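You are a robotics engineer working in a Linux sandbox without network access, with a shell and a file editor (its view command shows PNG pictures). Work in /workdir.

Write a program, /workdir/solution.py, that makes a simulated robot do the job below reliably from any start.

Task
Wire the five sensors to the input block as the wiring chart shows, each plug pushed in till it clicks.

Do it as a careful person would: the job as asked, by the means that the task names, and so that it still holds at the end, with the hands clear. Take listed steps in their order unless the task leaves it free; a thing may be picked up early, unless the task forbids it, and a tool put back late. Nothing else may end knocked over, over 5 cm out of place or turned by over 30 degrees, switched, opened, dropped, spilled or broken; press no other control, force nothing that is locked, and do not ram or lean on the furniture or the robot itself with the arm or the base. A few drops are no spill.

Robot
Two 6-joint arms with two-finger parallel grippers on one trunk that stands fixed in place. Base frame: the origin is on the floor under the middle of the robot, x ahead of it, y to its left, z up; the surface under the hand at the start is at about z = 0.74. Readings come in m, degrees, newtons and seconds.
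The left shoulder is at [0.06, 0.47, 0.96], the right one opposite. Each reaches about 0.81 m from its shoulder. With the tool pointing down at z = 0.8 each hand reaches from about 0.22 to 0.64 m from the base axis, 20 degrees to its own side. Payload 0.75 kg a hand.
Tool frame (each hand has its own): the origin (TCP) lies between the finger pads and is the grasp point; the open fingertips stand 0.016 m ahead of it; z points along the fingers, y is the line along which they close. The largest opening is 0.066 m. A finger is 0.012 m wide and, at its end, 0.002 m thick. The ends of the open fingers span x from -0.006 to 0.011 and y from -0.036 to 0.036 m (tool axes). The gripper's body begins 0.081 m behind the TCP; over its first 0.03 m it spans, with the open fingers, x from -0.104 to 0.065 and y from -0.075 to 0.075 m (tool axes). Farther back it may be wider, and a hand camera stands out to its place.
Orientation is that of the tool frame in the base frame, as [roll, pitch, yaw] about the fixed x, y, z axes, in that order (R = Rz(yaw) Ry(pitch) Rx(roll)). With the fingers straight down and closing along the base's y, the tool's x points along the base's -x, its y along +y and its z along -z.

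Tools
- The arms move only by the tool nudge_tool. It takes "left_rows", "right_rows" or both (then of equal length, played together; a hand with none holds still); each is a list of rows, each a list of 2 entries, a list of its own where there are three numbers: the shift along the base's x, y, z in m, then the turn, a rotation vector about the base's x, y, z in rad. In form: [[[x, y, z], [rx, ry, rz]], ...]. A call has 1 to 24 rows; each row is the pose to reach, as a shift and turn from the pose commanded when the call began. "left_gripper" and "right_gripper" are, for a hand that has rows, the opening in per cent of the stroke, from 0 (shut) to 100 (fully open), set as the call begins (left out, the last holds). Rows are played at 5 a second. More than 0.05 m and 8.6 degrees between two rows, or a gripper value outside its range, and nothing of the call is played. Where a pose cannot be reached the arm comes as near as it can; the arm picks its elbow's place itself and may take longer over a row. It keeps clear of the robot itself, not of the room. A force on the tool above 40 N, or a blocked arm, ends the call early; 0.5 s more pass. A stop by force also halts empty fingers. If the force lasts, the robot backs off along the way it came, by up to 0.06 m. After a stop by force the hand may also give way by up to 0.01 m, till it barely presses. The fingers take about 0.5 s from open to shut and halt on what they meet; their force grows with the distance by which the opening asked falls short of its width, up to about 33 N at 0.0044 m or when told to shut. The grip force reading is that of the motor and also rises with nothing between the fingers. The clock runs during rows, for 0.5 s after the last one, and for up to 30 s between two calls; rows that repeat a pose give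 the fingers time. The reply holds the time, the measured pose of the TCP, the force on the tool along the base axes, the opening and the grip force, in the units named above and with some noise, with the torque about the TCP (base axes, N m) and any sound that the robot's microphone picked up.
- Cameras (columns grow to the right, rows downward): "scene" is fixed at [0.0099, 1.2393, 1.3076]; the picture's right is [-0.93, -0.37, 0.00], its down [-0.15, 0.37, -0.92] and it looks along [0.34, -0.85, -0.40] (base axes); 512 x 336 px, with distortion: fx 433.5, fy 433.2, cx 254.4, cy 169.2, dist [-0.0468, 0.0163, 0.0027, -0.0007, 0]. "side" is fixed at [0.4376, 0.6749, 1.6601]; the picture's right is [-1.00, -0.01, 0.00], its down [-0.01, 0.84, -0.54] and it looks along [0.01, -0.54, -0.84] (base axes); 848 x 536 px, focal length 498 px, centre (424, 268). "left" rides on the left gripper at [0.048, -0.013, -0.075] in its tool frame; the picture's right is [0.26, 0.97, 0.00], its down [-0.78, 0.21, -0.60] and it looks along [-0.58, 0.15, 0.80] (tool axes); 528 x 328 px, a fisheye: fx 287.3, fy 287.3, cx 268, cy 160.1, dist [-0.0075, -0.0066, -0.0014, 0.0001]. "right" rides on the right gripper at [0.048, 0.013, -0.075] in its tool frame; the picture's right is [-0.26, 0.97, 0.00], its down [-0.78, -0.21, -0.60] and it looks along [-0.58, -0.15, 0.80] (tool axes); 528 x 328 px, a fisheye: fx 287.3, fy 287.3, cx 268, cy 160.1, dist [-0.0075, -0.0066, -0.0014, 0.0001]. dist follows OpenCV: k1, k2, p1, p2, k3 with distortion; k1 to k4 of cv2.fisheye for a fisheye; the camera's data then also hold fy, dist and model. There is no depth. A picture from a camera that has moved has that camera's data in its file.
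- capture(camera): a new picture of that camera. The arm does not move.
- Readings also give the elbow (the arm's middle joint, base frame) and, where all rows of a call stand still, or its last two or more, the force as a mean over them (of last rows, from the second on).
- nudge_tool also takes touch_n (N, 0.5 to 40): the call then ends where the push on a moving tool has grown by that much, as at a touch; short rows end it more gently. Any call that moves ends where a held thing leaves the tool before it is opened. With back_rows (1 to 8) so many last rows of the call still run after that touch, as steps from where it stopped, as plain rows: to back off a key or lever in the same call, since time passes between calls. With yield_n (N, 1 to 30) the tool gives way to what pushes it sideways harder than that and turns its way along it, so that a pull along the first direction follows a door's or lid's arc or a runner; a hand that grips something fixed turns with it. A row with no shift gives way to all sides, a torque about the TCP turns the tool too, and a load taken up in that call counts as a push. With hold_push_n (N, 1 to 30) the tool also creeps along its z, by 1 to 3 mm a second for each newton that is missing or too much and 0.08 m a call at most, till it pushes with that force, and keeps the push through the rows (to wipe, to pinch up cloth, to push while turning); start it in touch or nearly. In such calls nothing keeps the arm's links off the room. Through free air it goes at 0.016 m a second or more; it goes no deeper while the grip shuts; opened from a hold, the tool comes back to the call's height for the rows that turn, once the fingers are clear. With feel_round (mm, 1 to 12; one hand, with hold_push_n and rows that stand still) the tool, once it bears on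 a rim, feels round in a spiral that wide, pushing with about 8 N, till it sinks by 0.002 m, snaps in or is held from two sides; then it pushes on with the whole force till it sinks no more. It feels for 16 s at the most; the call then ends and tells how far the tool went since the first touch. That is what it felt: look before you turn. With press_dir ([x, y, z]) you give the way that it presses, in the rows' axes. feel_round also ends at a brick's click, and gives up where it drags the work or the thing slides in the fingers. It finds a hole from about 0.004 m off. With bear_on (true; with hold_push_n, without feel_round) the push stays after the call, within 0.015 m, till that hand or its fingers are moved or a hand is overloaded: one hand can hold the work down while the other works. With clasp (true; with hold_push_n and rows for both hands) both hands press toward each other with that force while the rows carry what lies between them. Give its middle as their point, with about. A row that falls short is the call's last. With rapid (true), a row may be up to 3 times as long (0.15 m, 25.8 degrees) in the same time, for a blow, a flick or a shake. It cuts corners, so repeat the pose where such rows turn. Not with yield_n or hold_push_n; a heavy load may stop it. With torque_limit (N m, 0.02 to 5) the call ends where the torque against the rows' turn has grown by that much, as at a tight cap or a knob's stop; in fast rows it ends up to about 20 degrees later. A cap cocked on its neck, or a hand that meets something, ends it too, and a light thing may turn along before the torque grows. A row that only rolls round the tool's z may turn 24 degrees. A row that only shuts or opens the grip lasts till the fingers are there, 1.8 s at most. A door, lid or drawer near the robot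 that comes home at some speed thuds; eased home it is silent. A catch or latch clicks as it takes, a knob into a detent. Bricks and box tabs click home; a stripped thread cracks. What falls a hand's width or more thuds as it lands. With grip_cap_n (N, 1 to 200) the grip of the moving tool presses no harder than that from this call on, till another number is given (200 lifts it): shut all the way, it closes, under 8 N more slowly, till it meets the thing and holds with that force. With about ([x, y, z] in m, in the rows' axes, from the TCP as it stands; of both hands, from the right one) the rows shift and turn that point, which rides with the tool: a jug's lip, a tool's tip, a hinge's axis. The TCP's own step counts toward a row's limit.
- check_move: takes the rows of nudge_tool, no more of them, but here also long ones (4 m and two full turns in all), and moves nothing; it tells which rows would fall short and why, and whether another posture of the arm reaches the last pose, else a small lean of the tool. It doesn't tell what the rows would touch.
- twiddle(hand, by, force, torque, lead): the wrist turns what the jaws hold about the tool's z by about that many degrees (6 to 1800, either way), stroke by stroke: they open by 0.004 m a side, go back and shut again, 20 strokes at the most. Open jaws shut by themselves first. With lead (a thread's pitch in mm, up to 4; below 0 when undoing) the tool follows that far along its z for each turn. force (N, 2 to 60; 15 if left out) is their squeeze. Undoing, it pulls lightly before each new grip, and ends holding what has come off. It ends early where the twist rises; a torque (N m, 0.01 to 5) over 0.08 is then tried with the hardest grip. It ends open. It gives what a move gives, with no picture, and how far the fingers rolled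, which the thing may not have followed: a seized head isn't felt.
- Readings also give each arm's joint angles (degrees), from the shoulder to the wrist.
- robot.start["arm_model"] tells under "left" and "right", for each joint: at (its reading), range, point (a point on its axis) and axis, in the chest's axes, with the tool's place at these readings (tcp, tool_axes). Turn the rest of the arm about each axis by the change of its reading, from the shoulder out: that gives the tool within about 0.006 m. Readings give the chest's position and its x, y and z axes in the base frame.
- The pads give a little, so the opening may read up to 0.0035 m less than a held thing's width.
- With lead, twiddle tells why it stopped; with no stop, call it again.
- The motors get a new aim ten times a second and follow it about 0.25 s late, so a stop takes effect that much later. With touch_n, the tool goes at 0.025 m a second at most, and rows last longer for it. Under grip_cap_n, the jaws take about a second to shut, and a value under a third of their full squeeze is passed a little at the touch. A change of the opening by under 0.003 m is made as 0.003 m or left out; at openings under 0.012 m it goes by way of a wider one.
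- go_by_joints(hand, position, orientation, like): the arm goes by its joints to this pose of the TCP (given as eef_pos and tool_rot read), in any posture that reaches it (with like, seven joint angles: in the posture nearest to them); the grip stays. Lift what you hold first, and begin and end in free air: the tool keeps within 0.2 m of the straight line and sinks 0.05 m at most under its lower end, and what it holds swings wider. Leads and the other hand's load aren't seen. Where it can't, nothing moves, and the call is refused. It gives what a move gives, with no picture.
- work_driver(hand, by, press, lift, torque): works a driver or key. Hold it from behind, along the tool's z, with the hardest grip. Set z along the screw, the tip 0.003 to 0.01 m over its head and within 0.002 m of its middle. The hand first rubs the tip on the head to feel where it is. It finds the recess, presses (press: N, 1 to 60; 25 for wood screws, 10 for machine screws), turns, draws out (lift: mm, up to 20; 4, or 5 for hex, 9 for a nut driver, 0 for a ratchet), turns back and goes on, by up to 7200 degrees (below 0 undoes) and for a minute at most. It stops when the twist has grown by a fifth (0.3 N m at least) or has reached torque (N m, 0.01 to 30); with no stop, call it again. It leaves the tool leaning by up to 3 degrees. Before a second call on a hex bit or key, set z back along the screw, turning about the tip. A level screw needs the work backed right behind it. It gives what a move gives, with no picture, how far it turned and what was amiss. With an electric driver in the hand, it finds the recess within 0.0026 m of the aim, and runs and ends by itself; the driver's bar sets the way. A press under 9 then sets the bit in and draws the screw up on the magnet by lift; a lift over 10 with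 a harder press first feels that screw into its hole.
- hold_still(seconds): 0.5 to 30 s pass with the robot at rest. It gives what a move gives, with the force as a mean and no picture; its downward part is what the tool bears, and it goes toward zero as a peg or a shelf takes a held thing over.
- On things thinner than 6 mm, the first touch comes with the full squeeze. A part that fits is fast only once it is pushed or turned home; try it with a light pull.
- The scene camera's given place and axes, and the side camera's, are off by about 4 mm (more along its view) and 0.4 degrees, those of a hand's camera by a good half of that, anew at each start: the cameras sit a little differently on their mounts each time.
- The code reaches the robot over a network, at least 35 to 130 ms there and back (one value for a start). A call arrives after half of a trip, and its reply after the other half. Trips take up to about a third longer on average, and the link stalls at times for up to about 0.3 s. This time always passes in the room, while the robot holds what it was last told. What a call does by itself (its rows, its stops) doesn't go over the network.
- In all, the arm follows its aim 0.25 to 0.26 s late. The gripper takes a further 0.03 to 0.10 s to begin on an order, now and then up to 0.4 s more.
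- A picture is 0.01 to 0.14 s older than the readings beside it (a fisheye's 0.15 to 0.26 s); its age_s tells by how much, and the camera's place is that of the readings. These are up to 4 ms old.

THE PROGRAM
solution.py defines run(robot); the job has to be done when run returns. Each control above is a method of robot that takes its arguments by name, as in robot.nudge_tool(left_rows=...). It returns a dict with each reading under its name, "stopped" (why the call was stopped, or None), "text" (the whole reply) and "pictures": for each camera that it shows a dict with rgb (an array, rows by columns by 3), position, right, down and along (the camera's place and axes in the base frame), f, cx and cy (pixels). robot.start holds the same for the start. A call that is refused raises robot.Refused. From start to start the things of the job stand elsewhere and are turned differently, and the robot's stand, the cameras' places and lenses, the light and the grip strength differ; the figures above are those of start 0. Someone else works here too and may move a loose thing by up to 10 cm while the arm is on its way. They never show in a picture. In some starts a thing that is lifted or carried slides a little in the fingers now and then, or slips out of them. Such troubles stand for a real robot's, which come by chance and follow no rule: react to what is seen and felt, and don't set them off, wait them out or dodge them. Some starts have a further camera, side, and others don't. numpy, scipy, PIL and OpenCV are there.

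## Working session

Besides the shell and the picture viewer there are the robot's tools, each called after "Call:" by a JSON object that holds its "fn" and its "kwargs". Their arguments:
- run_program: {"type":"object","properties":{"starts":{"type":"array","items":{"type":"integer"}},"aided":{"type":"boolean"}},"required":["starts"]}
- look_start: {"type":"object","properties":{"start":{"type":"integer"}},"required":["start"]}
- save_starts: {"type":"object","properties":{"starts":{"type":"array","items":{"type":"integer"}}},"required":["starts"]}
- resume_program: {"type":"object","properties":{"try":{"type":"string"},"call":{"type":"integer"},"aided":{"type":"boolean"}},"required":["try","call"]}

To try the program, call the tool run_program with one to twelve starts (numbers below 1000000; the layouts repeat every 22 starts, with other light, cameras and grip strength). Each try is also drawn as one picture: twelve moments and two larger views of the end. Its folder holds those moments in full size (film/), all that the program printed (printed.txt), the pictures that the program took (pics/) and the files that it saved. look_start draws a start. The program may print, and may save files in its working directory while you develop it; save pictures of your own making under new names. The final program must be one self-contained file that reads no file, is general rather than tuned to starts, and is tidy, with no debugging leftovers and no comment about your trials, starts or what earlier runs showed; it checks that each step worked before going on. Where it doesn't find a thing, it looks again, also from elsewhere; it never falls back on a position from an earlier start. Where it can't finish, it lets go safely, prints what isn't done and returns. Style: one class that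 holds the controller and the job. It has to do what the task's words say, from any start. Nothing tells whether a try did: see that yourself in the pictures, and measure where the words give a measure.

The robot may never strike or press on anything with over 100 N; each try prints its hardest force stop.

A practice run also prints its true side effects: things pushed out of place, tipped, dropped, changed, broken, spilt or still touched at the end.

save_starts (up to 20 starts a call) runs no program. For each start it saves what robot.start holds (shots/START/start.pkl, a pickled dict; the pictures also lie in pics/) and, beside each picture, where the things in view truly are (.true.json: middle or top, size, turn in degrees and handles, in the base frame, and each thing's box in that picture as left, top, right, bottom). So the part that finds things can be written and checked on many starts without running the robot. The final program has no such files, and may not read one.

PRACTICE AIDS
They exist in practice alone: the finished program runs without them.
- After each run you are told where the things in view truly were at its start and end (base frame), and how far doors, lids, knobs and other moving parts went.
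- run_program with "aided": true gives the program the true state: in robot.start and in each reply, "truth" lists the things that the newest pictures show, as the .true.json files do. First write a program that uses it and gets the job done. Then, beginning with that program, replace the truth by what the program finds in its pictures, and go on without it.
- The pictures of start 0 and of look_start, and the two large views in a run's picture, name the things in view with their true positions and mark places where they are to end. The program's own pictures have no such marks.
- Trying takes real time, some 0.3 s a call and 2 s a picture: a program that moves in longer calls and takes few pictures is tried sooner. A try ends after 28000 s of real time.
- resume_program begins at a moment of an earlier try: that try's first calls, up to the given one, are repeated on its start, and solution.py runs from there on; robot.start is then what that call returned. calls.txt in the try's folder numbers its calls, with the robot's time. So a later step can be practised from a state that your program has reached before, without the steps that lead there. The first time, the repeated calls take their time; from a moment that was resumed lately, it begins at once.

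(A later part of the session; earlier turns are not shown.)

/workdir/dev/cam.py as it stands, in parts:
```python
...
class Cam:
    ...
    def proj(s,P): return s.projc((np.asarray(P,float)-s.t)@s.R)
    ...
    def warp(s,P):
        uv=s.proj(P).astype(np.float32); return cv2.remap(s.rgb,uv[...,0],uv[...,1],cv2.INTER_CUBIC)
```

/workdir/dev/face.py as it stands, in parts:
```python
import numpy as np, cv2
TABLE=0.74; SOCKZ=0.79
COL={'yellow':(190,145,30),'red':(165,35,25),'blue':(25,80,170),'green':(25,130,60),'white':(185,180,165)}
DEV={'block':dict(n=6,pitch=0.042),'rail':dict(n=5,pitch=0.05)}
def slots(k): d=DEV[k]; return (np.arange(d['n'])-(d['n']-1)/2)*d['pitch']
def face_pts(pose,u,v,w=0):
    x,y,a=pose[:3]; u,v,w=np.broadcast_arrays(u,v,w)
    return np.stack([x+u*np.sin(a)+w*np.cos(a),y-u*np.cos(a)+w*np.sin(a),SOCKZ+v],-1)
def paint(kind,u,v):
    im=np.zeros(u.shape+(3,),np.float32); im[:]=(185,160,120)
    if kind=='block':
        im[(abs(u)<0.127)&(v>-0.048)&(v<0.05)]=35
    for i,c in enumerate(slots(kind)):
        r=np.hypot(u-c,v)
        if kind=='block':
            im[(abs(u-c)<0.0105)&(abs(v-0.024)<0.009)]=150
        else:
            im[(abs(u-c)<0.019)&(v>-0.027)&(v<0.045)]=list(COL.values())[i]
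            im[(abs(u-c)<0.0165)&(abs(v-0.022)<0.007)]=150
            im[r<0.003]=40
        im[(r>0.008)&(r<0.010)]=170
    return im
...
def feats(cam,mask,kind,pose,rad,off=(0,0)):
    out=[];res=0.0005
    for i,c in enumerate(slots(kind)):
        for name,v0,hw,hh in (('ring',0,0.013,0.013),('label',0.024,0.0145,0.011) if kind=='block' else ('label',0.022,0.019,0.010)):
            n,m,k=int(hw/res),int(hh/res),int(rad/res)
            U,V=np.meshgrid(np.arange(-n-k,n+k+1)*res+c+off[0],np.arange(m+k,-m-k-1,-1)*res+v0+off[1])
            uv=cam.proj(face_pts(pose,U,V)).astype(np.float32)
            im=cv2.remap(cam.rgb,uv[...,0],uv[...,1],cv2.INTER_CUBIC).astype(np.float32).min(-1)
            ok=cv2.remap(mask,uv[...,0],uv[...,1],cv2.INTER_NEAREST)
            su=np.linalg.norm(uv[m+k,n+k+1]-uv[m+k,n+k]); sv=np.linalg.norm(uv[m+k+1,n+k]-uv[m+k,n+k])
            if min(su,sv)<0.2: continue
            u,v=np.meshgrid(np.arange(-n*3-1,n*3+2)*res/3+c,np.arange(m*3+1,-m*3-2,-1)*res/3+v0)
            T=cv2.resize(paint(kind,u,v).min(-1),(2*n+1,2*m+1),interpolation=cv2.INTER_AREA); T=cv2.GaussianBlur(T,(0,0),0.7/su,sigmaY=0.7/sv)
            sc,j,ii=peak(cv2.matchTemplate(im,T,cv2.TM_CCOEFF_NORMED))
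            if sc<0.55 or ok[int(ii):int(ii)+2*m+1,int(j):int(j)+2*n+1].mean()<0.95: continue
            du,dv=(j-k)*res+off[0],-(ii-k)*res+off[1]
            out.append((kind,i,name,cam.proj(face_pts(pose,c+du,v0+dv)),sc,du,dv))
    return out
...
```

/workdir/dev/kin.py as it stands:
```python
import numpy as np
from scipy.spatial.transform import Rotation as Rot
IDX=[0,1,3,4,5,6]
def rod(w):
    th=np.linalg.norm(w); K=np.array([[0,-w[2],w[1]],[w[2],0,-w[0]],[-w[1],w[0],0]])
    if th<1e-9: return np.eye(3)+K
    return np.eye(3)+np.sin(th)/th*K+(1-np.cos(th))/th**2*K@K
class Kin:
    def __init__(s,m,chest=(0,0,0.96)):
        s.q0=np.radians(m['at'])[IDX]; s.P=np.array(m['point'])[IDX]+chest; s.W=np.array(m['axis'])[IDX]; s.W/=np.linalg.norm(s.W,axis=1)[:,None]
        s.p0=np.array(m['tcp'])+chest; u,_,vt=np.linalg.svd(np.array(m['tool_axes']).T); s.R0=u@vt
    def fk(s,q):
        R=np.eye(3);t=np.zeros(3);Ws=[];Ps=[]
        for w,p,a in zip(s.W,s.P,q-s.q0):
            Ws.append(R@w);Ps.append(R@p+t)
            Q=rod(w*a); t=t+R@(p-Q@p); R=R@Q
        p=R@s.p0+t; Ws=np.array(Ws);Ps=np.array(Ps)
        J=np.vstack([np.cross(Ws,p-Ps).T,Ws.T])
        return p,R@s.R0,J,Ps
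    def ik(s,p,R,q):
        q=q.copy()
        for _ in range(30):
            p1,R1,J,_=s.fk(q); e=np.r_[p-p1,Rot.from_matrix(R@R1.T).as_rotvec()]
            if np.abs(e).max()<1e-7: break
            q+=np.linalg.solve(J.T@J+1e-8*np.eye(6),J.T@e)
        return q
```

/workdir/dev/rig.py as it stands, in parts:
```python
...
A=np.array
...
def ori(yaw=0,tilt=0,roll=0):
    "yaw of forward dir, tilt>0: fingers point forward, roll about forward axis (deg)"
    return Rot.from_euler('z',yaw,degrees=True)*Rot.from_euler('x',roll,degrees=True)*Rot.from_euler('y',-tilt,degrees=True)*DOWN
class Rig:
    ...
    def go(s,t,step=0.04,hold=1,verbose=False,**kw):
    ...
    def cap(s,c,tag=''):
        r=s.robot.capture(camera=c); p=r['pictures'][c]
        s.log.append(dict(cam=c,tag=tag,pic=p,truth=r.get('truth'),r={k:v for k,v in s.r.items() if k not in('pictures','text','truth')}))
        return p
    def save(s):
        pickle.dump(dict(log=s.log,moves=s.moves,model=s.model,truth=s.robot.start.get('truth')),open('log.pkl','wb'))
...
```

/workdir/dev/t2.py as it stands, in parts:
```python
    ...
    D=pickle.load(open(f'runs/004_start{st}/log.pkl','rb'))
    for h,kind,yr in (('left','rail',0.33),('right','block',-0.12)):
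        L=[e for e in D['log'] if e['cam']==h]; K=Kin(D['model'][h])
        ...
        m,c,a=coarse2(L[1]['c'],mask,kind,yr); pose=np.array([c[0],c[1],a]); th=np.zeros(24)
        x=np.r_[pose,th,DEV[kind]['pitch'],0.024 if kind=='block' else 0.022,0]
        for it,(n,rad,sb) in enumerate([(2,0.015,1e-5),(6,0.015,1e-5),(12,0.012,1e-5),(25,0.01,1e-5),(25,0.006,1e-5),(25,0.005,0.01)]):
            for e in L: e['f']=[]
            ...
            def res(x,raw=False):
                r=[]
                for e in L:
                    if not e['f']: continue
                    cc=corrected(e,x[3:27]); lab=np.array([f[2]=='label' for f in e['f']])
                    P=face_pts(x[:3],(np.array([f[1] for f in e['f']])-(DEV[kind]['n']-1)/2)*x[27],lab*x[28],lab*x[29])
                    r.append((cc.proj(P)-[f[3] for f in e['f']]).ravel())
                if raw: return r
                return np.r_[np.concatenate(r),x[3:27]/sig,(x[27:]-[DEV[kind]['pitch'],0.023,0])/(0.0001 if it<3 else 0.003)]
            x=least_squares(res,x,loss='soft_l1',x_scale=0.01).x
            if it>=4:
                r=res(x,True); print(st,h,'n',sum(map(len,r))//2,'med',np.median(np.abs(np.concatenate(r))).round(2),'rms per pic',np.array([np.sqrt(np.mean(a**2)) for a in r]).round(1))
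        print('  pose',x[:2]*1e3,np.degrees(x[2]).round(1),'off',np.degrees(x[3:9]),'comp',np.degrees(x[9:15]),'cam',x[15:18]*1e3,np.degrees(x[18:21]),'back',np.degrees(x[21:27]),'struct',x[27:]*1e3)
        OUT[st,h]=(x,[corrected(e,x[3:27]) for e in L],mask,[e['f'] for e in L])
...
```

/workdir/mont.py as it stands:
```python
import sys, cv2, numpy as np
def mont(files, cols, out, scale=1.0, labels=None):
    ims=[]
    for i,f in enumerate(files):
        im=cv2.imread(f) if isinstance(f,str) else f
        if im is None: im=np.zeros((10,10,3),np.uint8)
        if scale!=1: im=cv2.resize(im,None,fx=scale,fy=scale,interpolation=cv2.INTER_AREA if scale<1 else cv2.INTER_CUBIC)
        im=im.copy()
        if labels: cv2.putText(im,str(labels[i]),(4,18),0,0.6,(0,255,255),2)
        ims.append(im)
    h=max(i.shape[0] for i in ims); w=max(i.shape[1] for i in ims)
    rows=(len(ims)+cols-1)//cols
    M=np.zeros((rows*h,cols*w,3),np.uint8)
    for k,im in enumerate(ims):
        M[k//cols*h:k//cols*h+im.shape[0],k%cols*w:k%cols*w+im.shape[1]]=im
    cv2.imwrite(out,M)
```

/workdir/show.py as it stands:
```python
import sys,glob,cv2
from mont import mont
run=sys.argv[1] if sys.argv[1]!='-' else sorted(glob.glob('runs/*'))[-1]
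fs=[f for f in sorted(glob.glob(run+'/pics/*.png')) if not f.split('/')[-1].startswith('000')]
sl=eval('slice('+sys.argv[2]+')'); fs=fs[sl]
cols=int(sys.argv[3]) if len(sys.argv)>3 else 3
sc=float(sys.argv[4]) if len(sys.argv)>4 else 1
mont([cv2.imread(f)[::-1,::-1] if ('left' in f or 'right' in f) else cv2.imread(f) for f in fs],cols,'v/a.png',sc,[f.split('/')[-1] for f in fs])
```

View /workdir/v/a.png

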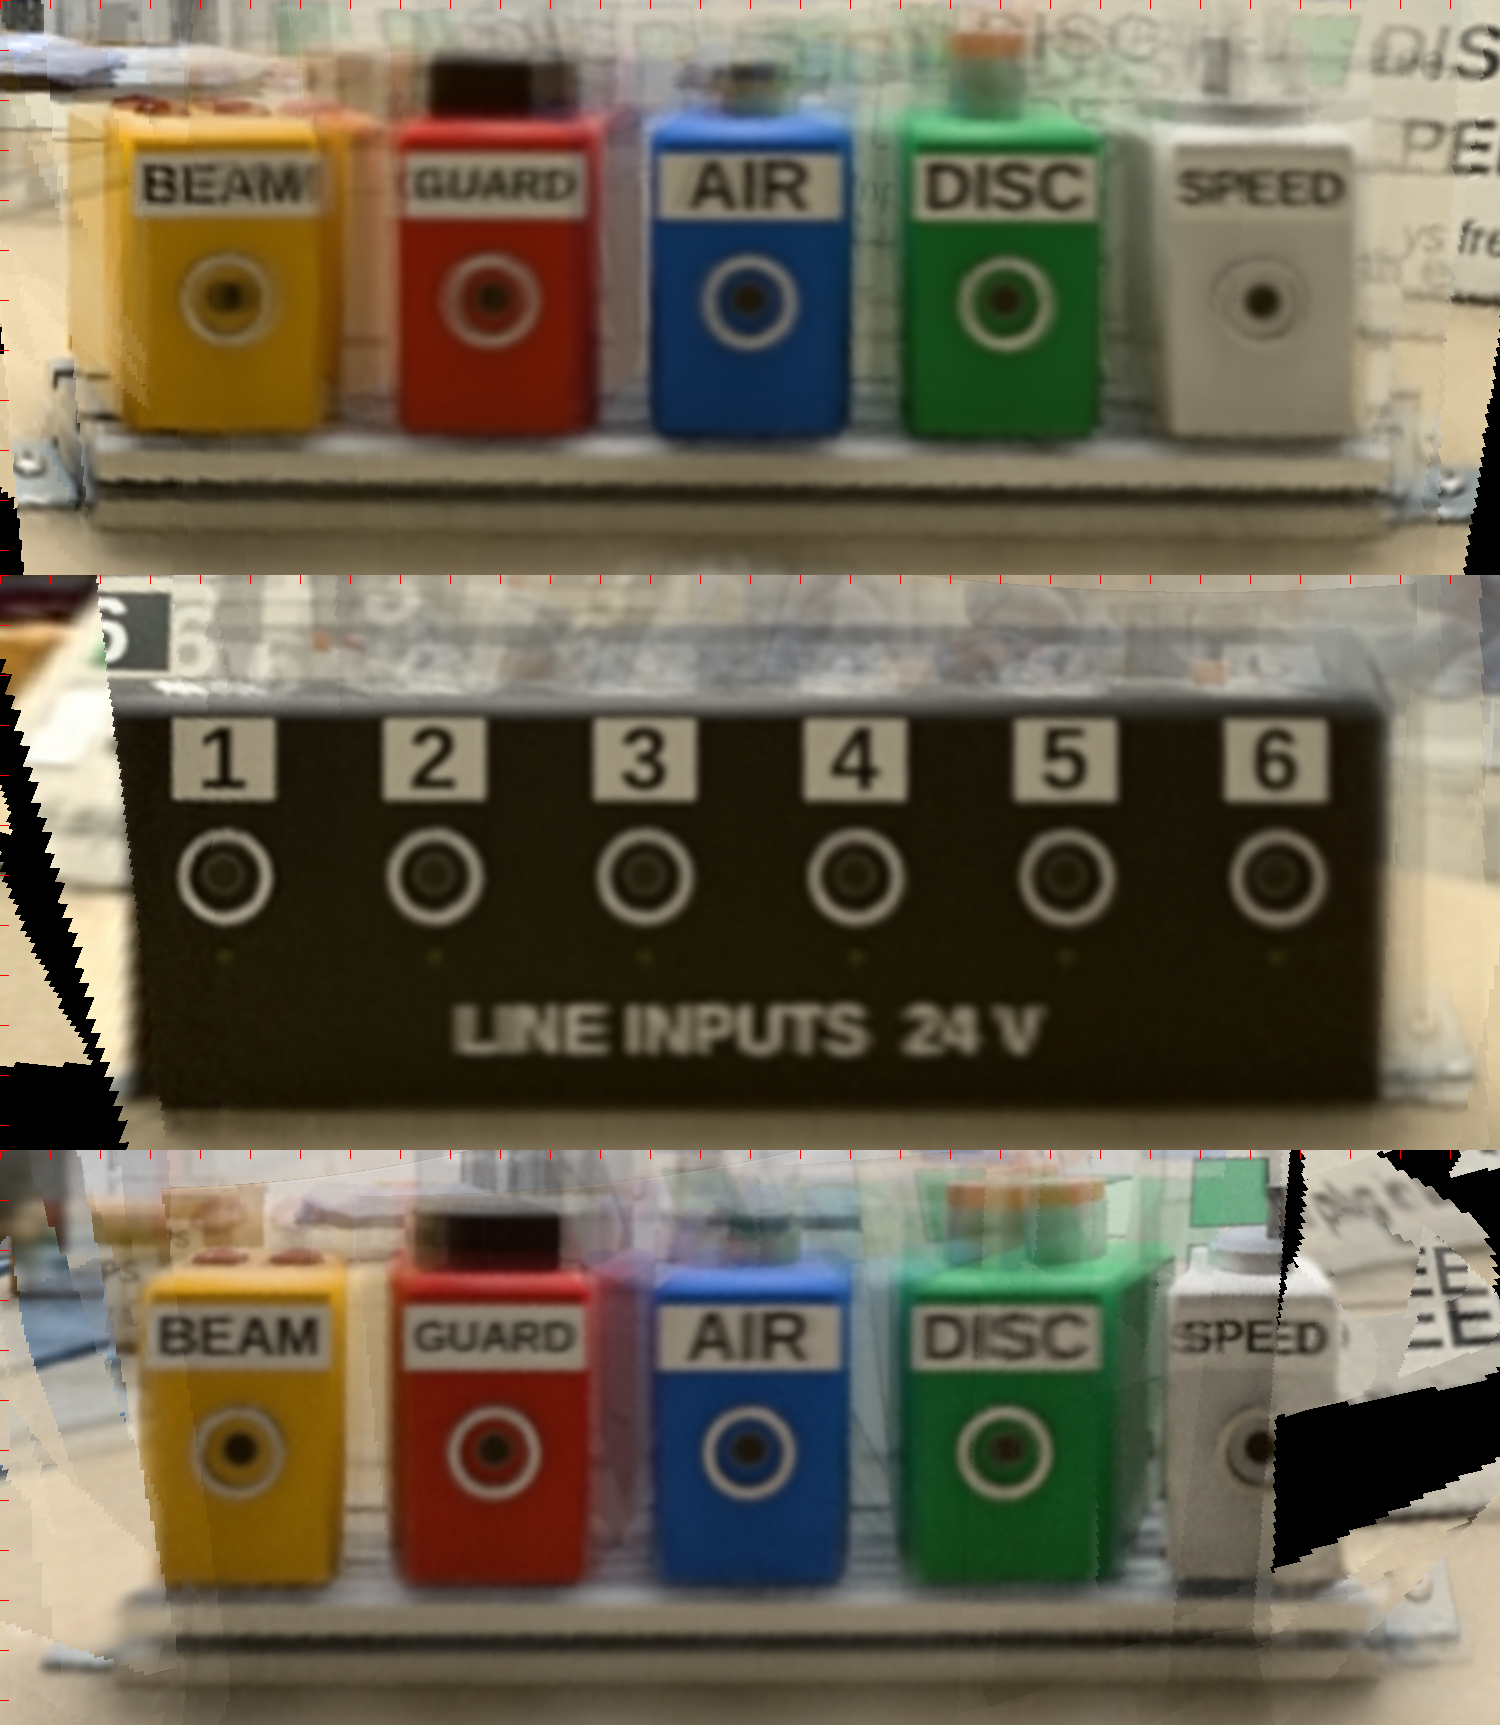

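```bash
cd /workdir; python3 - <<'E'
s=open('dev/face.py').read()
s=s.replace("SOCKZ=0.79","SOCKZ=0.7885").replace("pitch=0.05)","pitch=0.052)")
s=s.replace("(abs(u-c)<0.0105)&(abs(v-0.024)<0.009)","(abs(u-c)<0.01025)&(abs(v-0.0225)<0.00825)")
s=s.replace("(abs(u-c)<0.019)&(v>-0.027)","(abs(u-c)<0.020)&(v>-0.027)").replace("(abs(u-c)<0.0165)&(abs(v-0.022)<0.007)","(abs(u-c)<0.0177)&(abs(v-0.0225)<0.0065)")
s=s.replace("(r>0.008)&(r<0.010)","(r>0.0075)&(r<0.0097)").replace("im[r<0.003]=40","im[r<0.0033]=40")
s=s.replace("for name,v0,hw,hh in (('ring',0,0.013,0.013),('label',0.024,0.0145,0.011) if kind=='block' else ('label',0.022,0.019,0.010)):",
"white=kind=='rail' and i==4\n        chan=(lambda im:im.mean(-1)) if kind=='block' or white else (lambda im:im.max(-1)-im.min(-1))\n        for name,v0,hw,hh in ([('hole',0,0.007,0.007)] if white else [('ring',0,0.013,0.013),('label',0.0225,0.0145,0.010) if kind=='block' else ('label',0.0225,0.0195,0.010)]):")
s=s.replace("im=cv2.remap(cam.rgb,uv[...,0],uv[...,1],cv2.INTER_CUBIC).astype(np.float32).min(-1)","im=chan(cv2.remap(cam.rgb,uv[...,0],uv[...,1],cv2.INTER_CUBIC).astype(np.float32))")
s=s.replace("paint(kind,u,v).min(-1),(2*n+1","chan(paint(kind,u,v)),(2*n+1")
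open('dev/face.py','w').write(s)
s=open('dev/t2.py').read()
s=s.replace("lab*x[28],lab*x[29])","lab*x[28],-x[29]*np.array([f[2]=='ring' for f in e['f']]))").replace("0.024 if kind=='block' else 0.022,0]","0.0225,0.0015]").replace("0.023,0])","0.0225,0.0015])")
s=s.replace("if it>=4:","if it>=5:").replace("(25,0.005,0.01)","(25,0.005,1e-5)").replace(",'back',np.degrees(x[21:27])","")
open('dev/t2.py','w').write(s)
E
python3 dev/t2.py
cat > dev/t4.py <<'E'
import sys; sys.path.insert(0,'dev'); sys.path.insert(0,'.')
import pickle
from face import *; from cam import Cam
from mont import mont
O=pickle.load(open('dev/ba.pkl','rb')); ims=[]
for (st,h),(x,cs,mask,fs) in O.items():
    D=pickle.load(open(f'runs/004_start{st}/log.pkl','rb')); T=D['truth']; k=0
    for i in (0,3,6):
        pass
    for li in range(0,15,3):
        for j in (1,2):
            p=np.array(T[li+j]['centre']); e=np.array(min(T[li]['corners'],key=lambda c:np.linalg.norm(c-p))); d=(p-e)*[1,1,0]; d/=np.linalg.norm(d); n=np.array([-d[1],d[0],0])
            if (p[1]>0.1)!=(h=='left'): continue
            U,V=np.meshgrid(np.arange(-.04,.04,.00025),np.arange(.02,-.02,-.00025)); P=p+U[...,None]*d+V[...,None]*n
            def q(c):
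                uv=c.proj(P[::20,::20]).astype(np.float32); r=p-c.t
                return cv2.remap(mask,uv[...,0],uv[...,1],cv2.INTER_NEAREST).mean()**8*(-r[2]/np.linalg.norm(r))**4/np.linalg.norm(r)
            c=max(cs,key=q); im=c.warp(P)[...,::-1].copy(); im[80,::4]=(0,0,255); im[::4,160]=(0,0,255); im[::4,60]=(255,0,0); im[::4,260]=(255,0,0); ims.append(im)
mont(ims,5,'v/a.png')
E
python3 dev/t4.py
```

```text
0 left n 154 med 0.45 rms per pic [0.3 0.5 0.5 1.  0.5 0.6 1.3 0.6 1.2 0.8 0.7 2.  1.4 0.7 0.7 1.4 1.6 1.3 0.6 0.6]
  pose [573.04 354.11] 0.5 off [-0.   -0.59  0.95 -2.34 -2.74 -2.12] comp [-0.    0.03 -0.15 -0.27  0.31 -0.  ] cam [-2.35 -1.82  1.92] [0.03 0.07 0.1 ] struct [51.71 22.46  1.27]
0 right n 204 med 0.12 rms per pic [0.2 0.1 0.1 0.1 0.1 0.2 0.1 0.3 0.2 0.2 0.2 0.2 0.1 0.1 0.2 0.6 0.3 0.5 0.1 0.2 0.3]
  pose [ 566.03 -102.86] 0.3 off [ 0.    0.18 -0.31  0.24 -0.93  0.03] comp [ 0.   -0.    0.1   0.04 -0.2   0.  ] cam [-2.89  1.32  0.26] [-0.16  0.01 -0.01] struct [42.11 22.82  1.65]
2 left n 131 med 0.21 rms per pic [0.3 0.4 0.5 0.4 0.5 0.8 0.6 0.6 0.9 0.7 0.6 0.8 0.5 0.4 1.  0.2 0.6 0.6 0.5 0.2 0.2]
  pose [504.58 335.08] -1.1 off [-0.   -0.45  0.56  3.33  1.48  2.36] comp [ 0.    0.05 -0.05  0.25  0.22  0.  ] cam [ 3.42  0.78 -1.54] [-0.23 -0.04 -0.07] struct [51.68 22.55  0.92]
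2 right n 171 med 0.09 rms per pic [0.1 0.1 0.1 0.1 0.1 0.1 0.2 0.2 0.1 0.3 0.3 0.2 0.1 0.4 0.2 0.2 0.2 0.2 0.1 0.2 0.3 0.3 0.2]
  pose [ 523.06 -104.96] -0.1 off [-0.    0.37 -0.33 -0.03 -1.92 -1.38] comp [ 0.    0.   -0.01 -0.1  -0.22  0.  ] cam [1.16 0.4  0.56] [ 0.1  -0.15 -0.13] struct [42.03 22.8   1.59]
3 left n 58 med 0.21 rms per pic [0.2 0.4 0.2 0.2 0.5 0.2 0.2 0.1 2.  0.5 0.3 0.3 0.2 0.6 0.3 0.2 0.9 0.3 0.2 0.5]
  pose [555.88 185.8 ] -1.1 off [-0.    0.45 -0.06  2.58  1.74 -0.11] comp [-0.   -0.03 -0.03 -0.02 -0.14 -0.  ] cam [ 0.49  0.36 -0.48] [-0.13  0.02  0.01] struct [51.84 22.98  0.89]
3 right n 150 med 0.14 rms per pic [0.1 0.1 0.1 0.2 0.1 0.1 0.1 0.3 0.2 0.2 0.1 0.2 0.3 0.1 0.3 0.3 0.5 0.4 0.1 0.2 0.1 0.2]
  pose [ 553.99 -244.42] 1.0 off [ 0.   -0.   -0.06  3.21  1.77 -2.51] comp [ 0.   -0.    0.01  0.1   0.08  0.  ] cam [-1.3  -0.82 -1.2 ] [-0.16  0.17  0.09] struct [41.96 22.71  1.6 ]
[0.   6.2  3.39 0.   0.01 0.  ]
```

View /workdir/v/a.png

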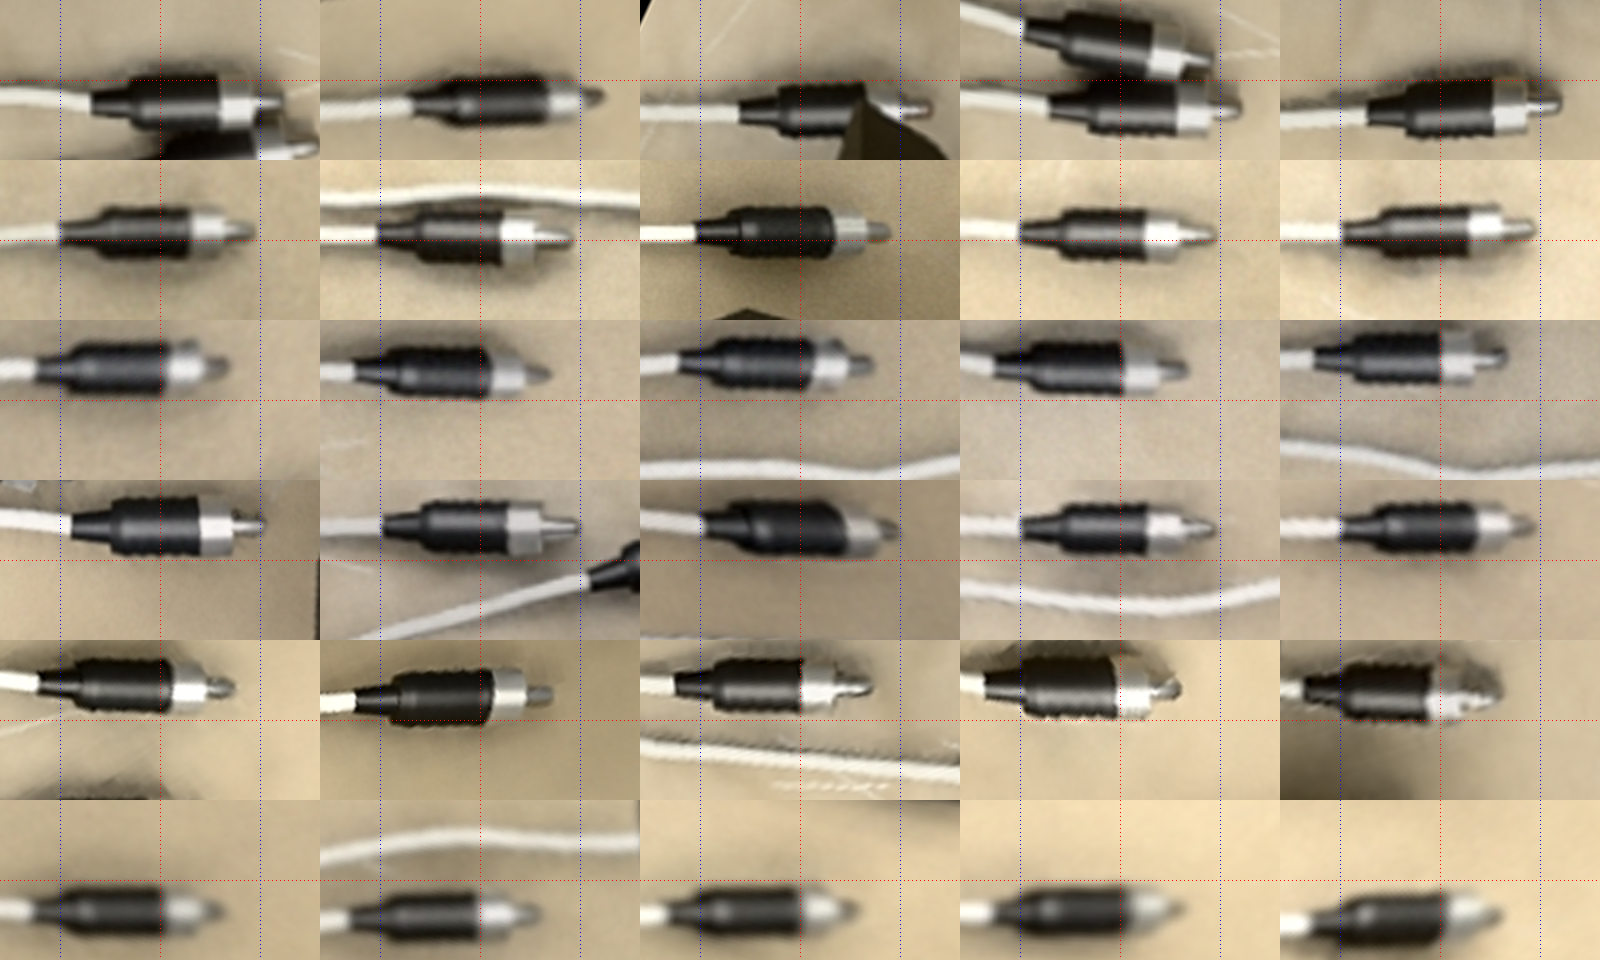

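```bash
cd /workdir; python3 - <<'E'
s=open('dev/t2.py').read()
s=s.replace("(('left','rail',0.33),('right','block',-0.12))","(('left','rail',0.33),)")
s=s.replace("0.0225,0.0015]\n","0.0225,0.0015,np.zeros(15)]\n")
s=s.replace("P=face_pts(x[:3],(np.array([f[1] for f in e['f']])-(DEV[kind]['n']-1)/2)*x[27],lab*x[28],-x[29]*","S=x[30:].reshape(5,3)[[f[1] for f in e['f']]]; P=face_pts(x[:3],S[:,0]+(np.array([f[1] for f in e['f']])-(DEV[kind]['n']-1)/2)*x[27],S[:,1]+lab*x[28],S[:,2]-x[29]*")
s=s.replace("(x[27:]-[DEV","x[30:]/(0.0001 if it<3 else 0.002),(x[27:30]-[DEV").replace("'struct',x[27:]*1e3","'struct',x[27:30]*1e3,'\\n',x[30:].reshape(5,3).T*1e3").replace("dev/ba.pkl","dev/ba2.pkl")
open('dev/t2b.py','w').write(s)
E
python3 dev/t2b.py
```

```text
0 left n 153 med 0.46 rms per pic [0.3 0.5 0.5 1.  0.4 0.6 1.3 0.5 1.2 0.8 0.7 1.9 1.5 0.8 0.6 1.3 1.5 1.3 0.6 0.7]
  pose [572.68 354.03] 0.6 off [-0.   -0.69  0.98 -2.33 -2.72 -2.14] comp [ 0.    0.05 -0.15 -0.36  0.23 -0.  ] cam [-2.77 -1.87  1.63] [0.07 0.09 0.12] struct [51.66 22.33  1.51] 
 [[-0.07  0.23  0.02 -0.26  0.09]
 [ 0.39  0.72  0.25  0.26  0.39]
 [ 0.07 -0.15  0.37  0.26 -0.55]]
2 left n 132 med 0.25 rms per pic [0.3 0.4 0.5 0.4 0.4 0.7 0.5 0.5 0.7 0.6 0.6 0.7 0.5 0.5 0.9 0.2 0.5 0.5 0.4 0.3 0.3]
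  pose [504.17 335.21] -1.2 off [ 0.   -0.42  0.51  3.32  1.46  2.28] comp [-0.    0.07 -0.03  0.26  0.23  0.  ] cam [ 2.88  0.57 -2.43] [-0.17  0.05  0.  ] struct [51.55 22.51  1.03] 
 [[-0.05  0.05  0.21 -0.16 -0.04]
 [ 0.33  0.12 -0.58 -0.44  0.2 ]
 [-0.12 -0.22  0.5   0.17 -0.32]]
3 left n 56 med 0.14 rms per pic [0.2 0.4 0.1 0.2 0.4 0.2 0.3 0.1 0.1 0.5 0.3 0.2 0.3 0.1 0.3 0.2 0.8 0.2 0.2 0.3]
  pose [556.59 184.69] -0.8 off [-0.    0.23  0.03  2.57  1.74 -0.21] comp [-0.   -0.02 -0.04 -0.12 -0.15 -0.  ] cam [ 0.2   0.26 -0.34] [-0.08  0.06  0.04] struct [52.22 22.8   1.08] 
 [[-0.02 -0.04  0.17 -0.22  0.12]
 [ 0.99  0.18  0.01 -0.46 -0.32]
 [-0.25  0.43 -0.29  0.19 -0.08]]
[ 0.    3.51  3.3  -0.01 -0.01  0.  ]
```

```bash
cd /workdir; cat > solution.py <<'E'
import sys; sys.path.insert(0,'/workdir/dev')
from rig import *
from kin import *
def run(robot):
    g=Rig(robot)
    g.go({'right':([0.42,-0.02,0.90],ori(90,0)),'left':([0.42,0.22,0.97],ori(-90,45))},right_gripper=40,hold=3); g.cap('left'); g.cap('right')
    g.go({'right':([0.42,-0.02,0.90],ori(0,0))},hold=3); g.cap('left'); g.cap('right')
    g.go({'right':([0.42,-0.02,0.90],ori(-90,0))},hold=3); g.cap('left'); g.cap('right')
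    g.go({'right':([0.42,-0.02,0.90],ori(-90,0))},hold=3,right_gripper=100); g.cap('left'); g.cap('right')
    T={'left':(A([0.45,0.36,0.82]),ori(0,0)),'right':(A([0.42,-0.22,0.82]),ori(-90,0))}
    g.go(T,hold=2)
    K={h:Kin(g.model[h]) for h in T}; qc={h:K[h].ik(T[h][0],T[h][1].as_matrix(),np.radians(g.r[h+'_joint angles'])[IDX]) for h in T}
    for d in [1,1.5,2,2,2.25,2.5,2.75,2.5,2,1.5,1,0.5,0,-0.5,-1,-1,-1.25,-1.5,0,0.5,1,1.5,-2,2,-2,0]:
        t={}
        for h in T:
            p,R,_,_=K[h].fk(qc[h]+np.radians(d)*A([1,-1,1,1,-1,1])); t[h]=(p,Rot.from_matrix(R))
        g.go(t,hold=1); g.moves[-1]['d']=d
    g.save()
E
```

```text
(no output)
```

Call:
{"fn": "run_program", "kwargs": {"starts": [0]}}

```text
start 0: the program ran to its end; ended at 44 s after 39 calls; force stops 0; side effects: none; picture: runs/007_start0/film.png
truly, at the start (base frame, m): sensor lead middle [0.353, 0.096, 0.744]; sensor plug middle [0.396, 0.426, 0.746], turned 170.0 degrees; sensor plug middle [0.34, -0.238, 0.746], turned -2.0 degrees; sensor lead middle [0.368, 0.173, 0.743]; sensor plug middle [0.346, 0.498, 0.747], turned -11.0 degrees; sensor plug middle [0.387, -0.158, 0.747], turned -176.0 degrees; sensor lead middle [0.484, 0.014, 0.743]; sensor plug middle [0.526, 0.346, 0.747], turned 175.0 degrees; sensor plug middle [0.429, -0.316, 0.747], turned 172.0 degrees; sensor lead middle [0.405, 0.098, 0.743]; sensor plug middle [0.411, 0.432, 0.747], turned 178.0 degrees; sensor plug middle [0.399, -0.237, 0.747], turned -3.0 degrees; sensor lead middle [0.453, 0.078, 0.744]; sensor plug middle [0.449, 0.412, 0.746], turned 2.0 degrees; sensor plug middle [0.51, -0.242, 0.747], turned -145.0 degrees
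truly, at the end (base frame, m): sensor lead middle [0.353, 0.096, 0.744]; sensor plug middle [0.396, 0.426, 0.746], turned 170.0 degrees; sensor plug middle [0.34, -0.238, 0.746], turned -2.0 degrees; sensor lead middle [0.368, 0.173, 0.743]; sensor plug middle [0.346, 0.498, 0.747], turned -11.0 degrees; sensor plug middle [0.387, -0.158, 0.747], turned -176.0 degrees; sensor lead middle [0.484, 0.014, 0.743]; sensor plug middle [0.526, 0.346, 0.747], turned 175.0 degrees; sensor plug middle [0.429, -0.316, 0.747], turned 172.0 degrees; sensor lead middle [0.405, 0.098, 0.743]; sensor plug middle [0.411, 0.432, 0.747], turned 178.0 degrees; sensor plug middle [0.399, -0.237, 0.747], turned -3.0 degrees; sensor lead middle [0.453, 0.078, 0.744]; sensor plug middle [0.449, 0.412, 0.746], turned 2.0 degrees; sensor plug middle [0.51, -0.242, 0.747], turned -145.0 degrees; wiring chart middle [0.811, 0.119, 0.873], turned -105.0 degrees
```

```bash
cd /workdir; python3 show.py - 0,8,2 2 1.7; python3 - <<'E'
import sys,glob; sys.path.insert(0,'dev')
import pickle
from kin import *
np.set_printoptions(precision=2,suppress=True,linewidth=200,floatmode='fixed',sign=' ')
D=pickle.load(open(sorted(glob.glob('runs/*'))[-1]+'/log.pkl','rb'))
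for m in D['moves'][4:]:
    o=[]
    for h in ('left','right'):
        K=Kin(D['model'][h]); r=m['r']; q=np.radians(r[h+'_joint angles'])[IDX]
        qc=K.ik(*m['cmd'][h],q); o.append(np.degrees(qc-q)*[1,-1,1,1,-1,1])
    print('%5s'%m.get('d'),*o)
E
```

```text
 None [-0.05 -0.93 -1.17 -0.38 -0.47  0.39] [-0.74  0.48 -0.24  1.35  0.90 -1.51]
    1 [ 0.15  0.07 -0.67 -0.28 -0.37  0.39] [-0.84  0.58  0.06  1.45  1.00 -1.71]
  1.5 [ 0.15  0.57 -0.27 -0.38  0.03  0.39] [-0.54  0.78  0.36  1.55  1.40 -1.71]
    2 [-0.05  0.57 -0.47  0.02 -0.17 -0.01] [-0.54  0.68  0.26  1.85  1.10 -1.51]
    2 [-0.05  0.57 -0.47  0.02 -0.17 -0.01] [-0.54  0.68  0.16  1.85  1.00 -1.51]
 2.25 [ 0.10  0.52 -0.52 -0.23 -0.22  0.44] [-0.39  0.73  0.21  1.70  1.05 -1.56]
  2.5 [ 0.15  0.57 -0.37  0.02  0.03  0.49] [-0.54  0.58  0.26  1.95  1.30 -1.71]
 2.75 [ 0.10  0.42 -0.62 -0.23 -0.12  0.14] [-0.49  0.43  0.11  1.80  1.25 -1.46]
  2.5 [ 0.05  0.17 -0.97 -0.58 -0.57  0.39] [-0.74  0.18 -0.14  1.55  1.00 -1.71]
    2 [ 0.05 -0.33 -1.37 -0.88 -0.57  0.69] [-0.74 -0.32 -0.44  1.55  0.90 -2.01]
  1.5 [-0.15 -0.83 -1.47 -0.68 -0.57  0.29] [-0.64 -0.82 -0.64  1.15  0.60 -1.61]
    1 [-0.05 -1.03 -1.37 -0.58 -0.57  0.39] [-0.74 -0.82 -0.54  1.35  0.60 -1.61]
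  0.5 [ 0.05 -1.13 -1.37 -0.78 -0.47  0.19] [-0.74 -0.92 -0.84  1.35  0.50 -1.51]
    0 [ 0.15 -1.13 -1.37 -0.78 -0.27  0.59] [-0.74 -0.82 -0.74  1.45  0.50 -2.01]
 -0.5 [ 0.15 -1.03 -1.37 -0.58 -0.47  0.59] [-0.74 -0.72 -0.54  1.55  0.50 -1.71]
   -1 [ 0.15 -1.03 -1.17 -0.78 -0.37  0.59] [-0.54 -0.82 -0.74  1.15  0.40 -1.11]
   -1 [ 0.15 -1.03 -1.17 -0.78 -0.37  0.59] [-0.54 -0.72 -0.64  1.15  0.40 -1.11]
-1.25 [ 0.10 -0.98 -1.12 -0.83 -0.22  0.44] [-0.79 -0.67 -0.39  1.40  0.75 -1.36]
 -1.5 [-0.05 -0.93 -1.27 -0.48 -0.47  0.39] [-0.64 -0.82 -0.64  1.15  0.50 -1.51]
    0 [ 0.55  0.47 -0.37 -0.68  0.03  1.19] [-0.44  0.68  0.26  1.55  1.10 -1.11]
  0.5 [ 0.35  0.67 -0.37 -0.38  0.03  0.79] [-0.34  0.78  0.46  1.55  1.40 -1.11]
    1 [ 0.55  0.57 -0.67 -0.58 -0.27  0.89] [-0.54  0.58  0.16  1.75  1.10 -1.51]
  1.5 [ 0.25  0.47 -0.57 -0.38 -0.07  0.59] [-0.64  0.58  0.26  1.75  1.40 -1.91]
   -2 [ 0.15 -0.63 -1.37 -0.58 -0.97  0.49] [-0.14 -0.92 -0.94  0.95  0.40 -1.11]
    2 [ 0.25  0.57 -0.47 -0.58 -0.17  0.79] [-0.64  0.58  0.16  1.75  1.10 -1.61]
   -2 [ 0.25 -0.83 -1.27 -0.48 -0.57  0.29] [-0.64 -1.02 -1.04  1.05  0.40 -1.31]
    0 [ 0.15  0.57 -0.37 -0.48 -0.27  0.69] [-0.94  0.58 -0.04  1.75  1.10 -1.61]
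```

View /workdir/v/a.png

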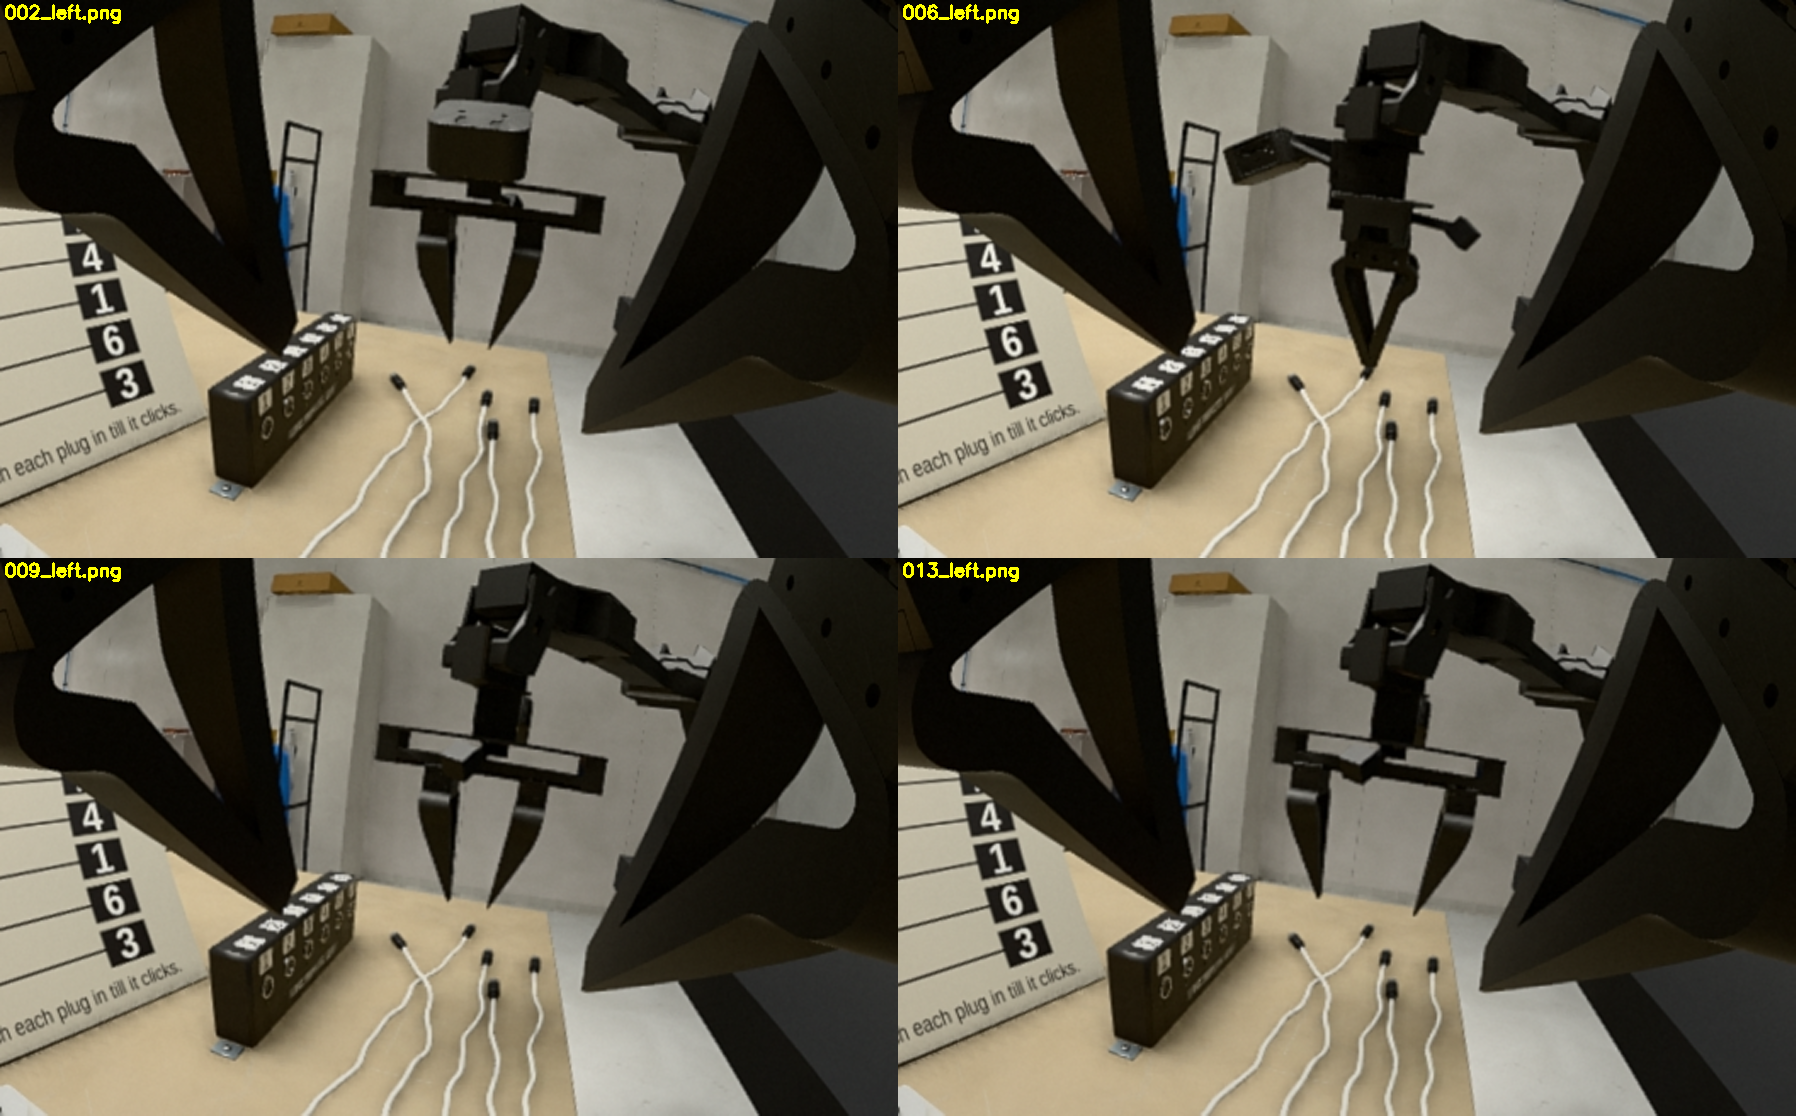

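```bash
cd /workdir; cat > dev/t5.py <<'E'
import sys; sys.path.insert(0,'dev'); sys.path.insert(0,'.')
import pickle, numpy as np, cv2
from cam import Cam
from scipy.spatial.transform import Rotation as Rot
from mont import mont
np.set_printoptions(precision=4,suppress=True,linewidth=200)
ims=[]
for h in ('left','right'):
    acc=[];T=[];RR=[]
    for i in range(40):
        d=pickle.load(open(f'shots/{i}/start.pkl','rb')); c=Cam(d['pictures'][h])
        R=Rot.from_euler('xyz',d[h+'_tool_rot'],degrees=True).as_matrix(); p=np.array(d[h+'_eef_pos'])
        T.append(R.T@(c.t-p)); RR.append(R.T@c.R); acc.append(c.rgb.max(-1)<55)
    print(h,np.mean(T,0),np.std(T,0),'\n',np.mean(RR,0).T)
    c.t=np.mean(T,0); c.R=np.mean(RR,0)
    m=(np.mean(acc,0)*255).astype(np.uint8); im=cv2.cvtColor(255-m,cv2.COLOR_GRAY2BGR); im[abs(m.astype(int)-128)<20]=(0,200,0)
    im=cv2.resize(im,None,fx=3,fy=3,interpolation=cv2.INTER_NEAREST)
    for s in (-1,1):
        for P in ([.006,.033,.016],[-.006,.033,.016],[.006,.035,.016],[-.006,.035,.016],[-.028,.033,-.049],[.028,.033,-.049],[.028,.053,-.049]):
            u=(c.proj(np.array(P)*[1,s,1])+.5)*3; cv2.circle(im,(int(u[0]),int(u[1])),4,(0,0,255),-1)
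    ims.append(im[::-1,::-1])
mont(ims,1,'v/a.png')
E
python3 dev/t5.py
```

```text
left [ 0.0476 -0.0127 -0.0757] [0.0004 0.0004 0.0002] 
 [[ 0.2558  0.9667 -0.0002]
 [-0.7758  0.2052 -0.5966]
 [-0.5767  0.1528  0.8025]]
right [ 0.0477  0.0127 -0.0746] [0.0004 0.0004 0.0002] 
 [[-0.2563  0.9666 -0.0001]
 [-0.7757 -0.2058 -0.5966]
 [-0.5767 -0.1528  0.8026]]
```

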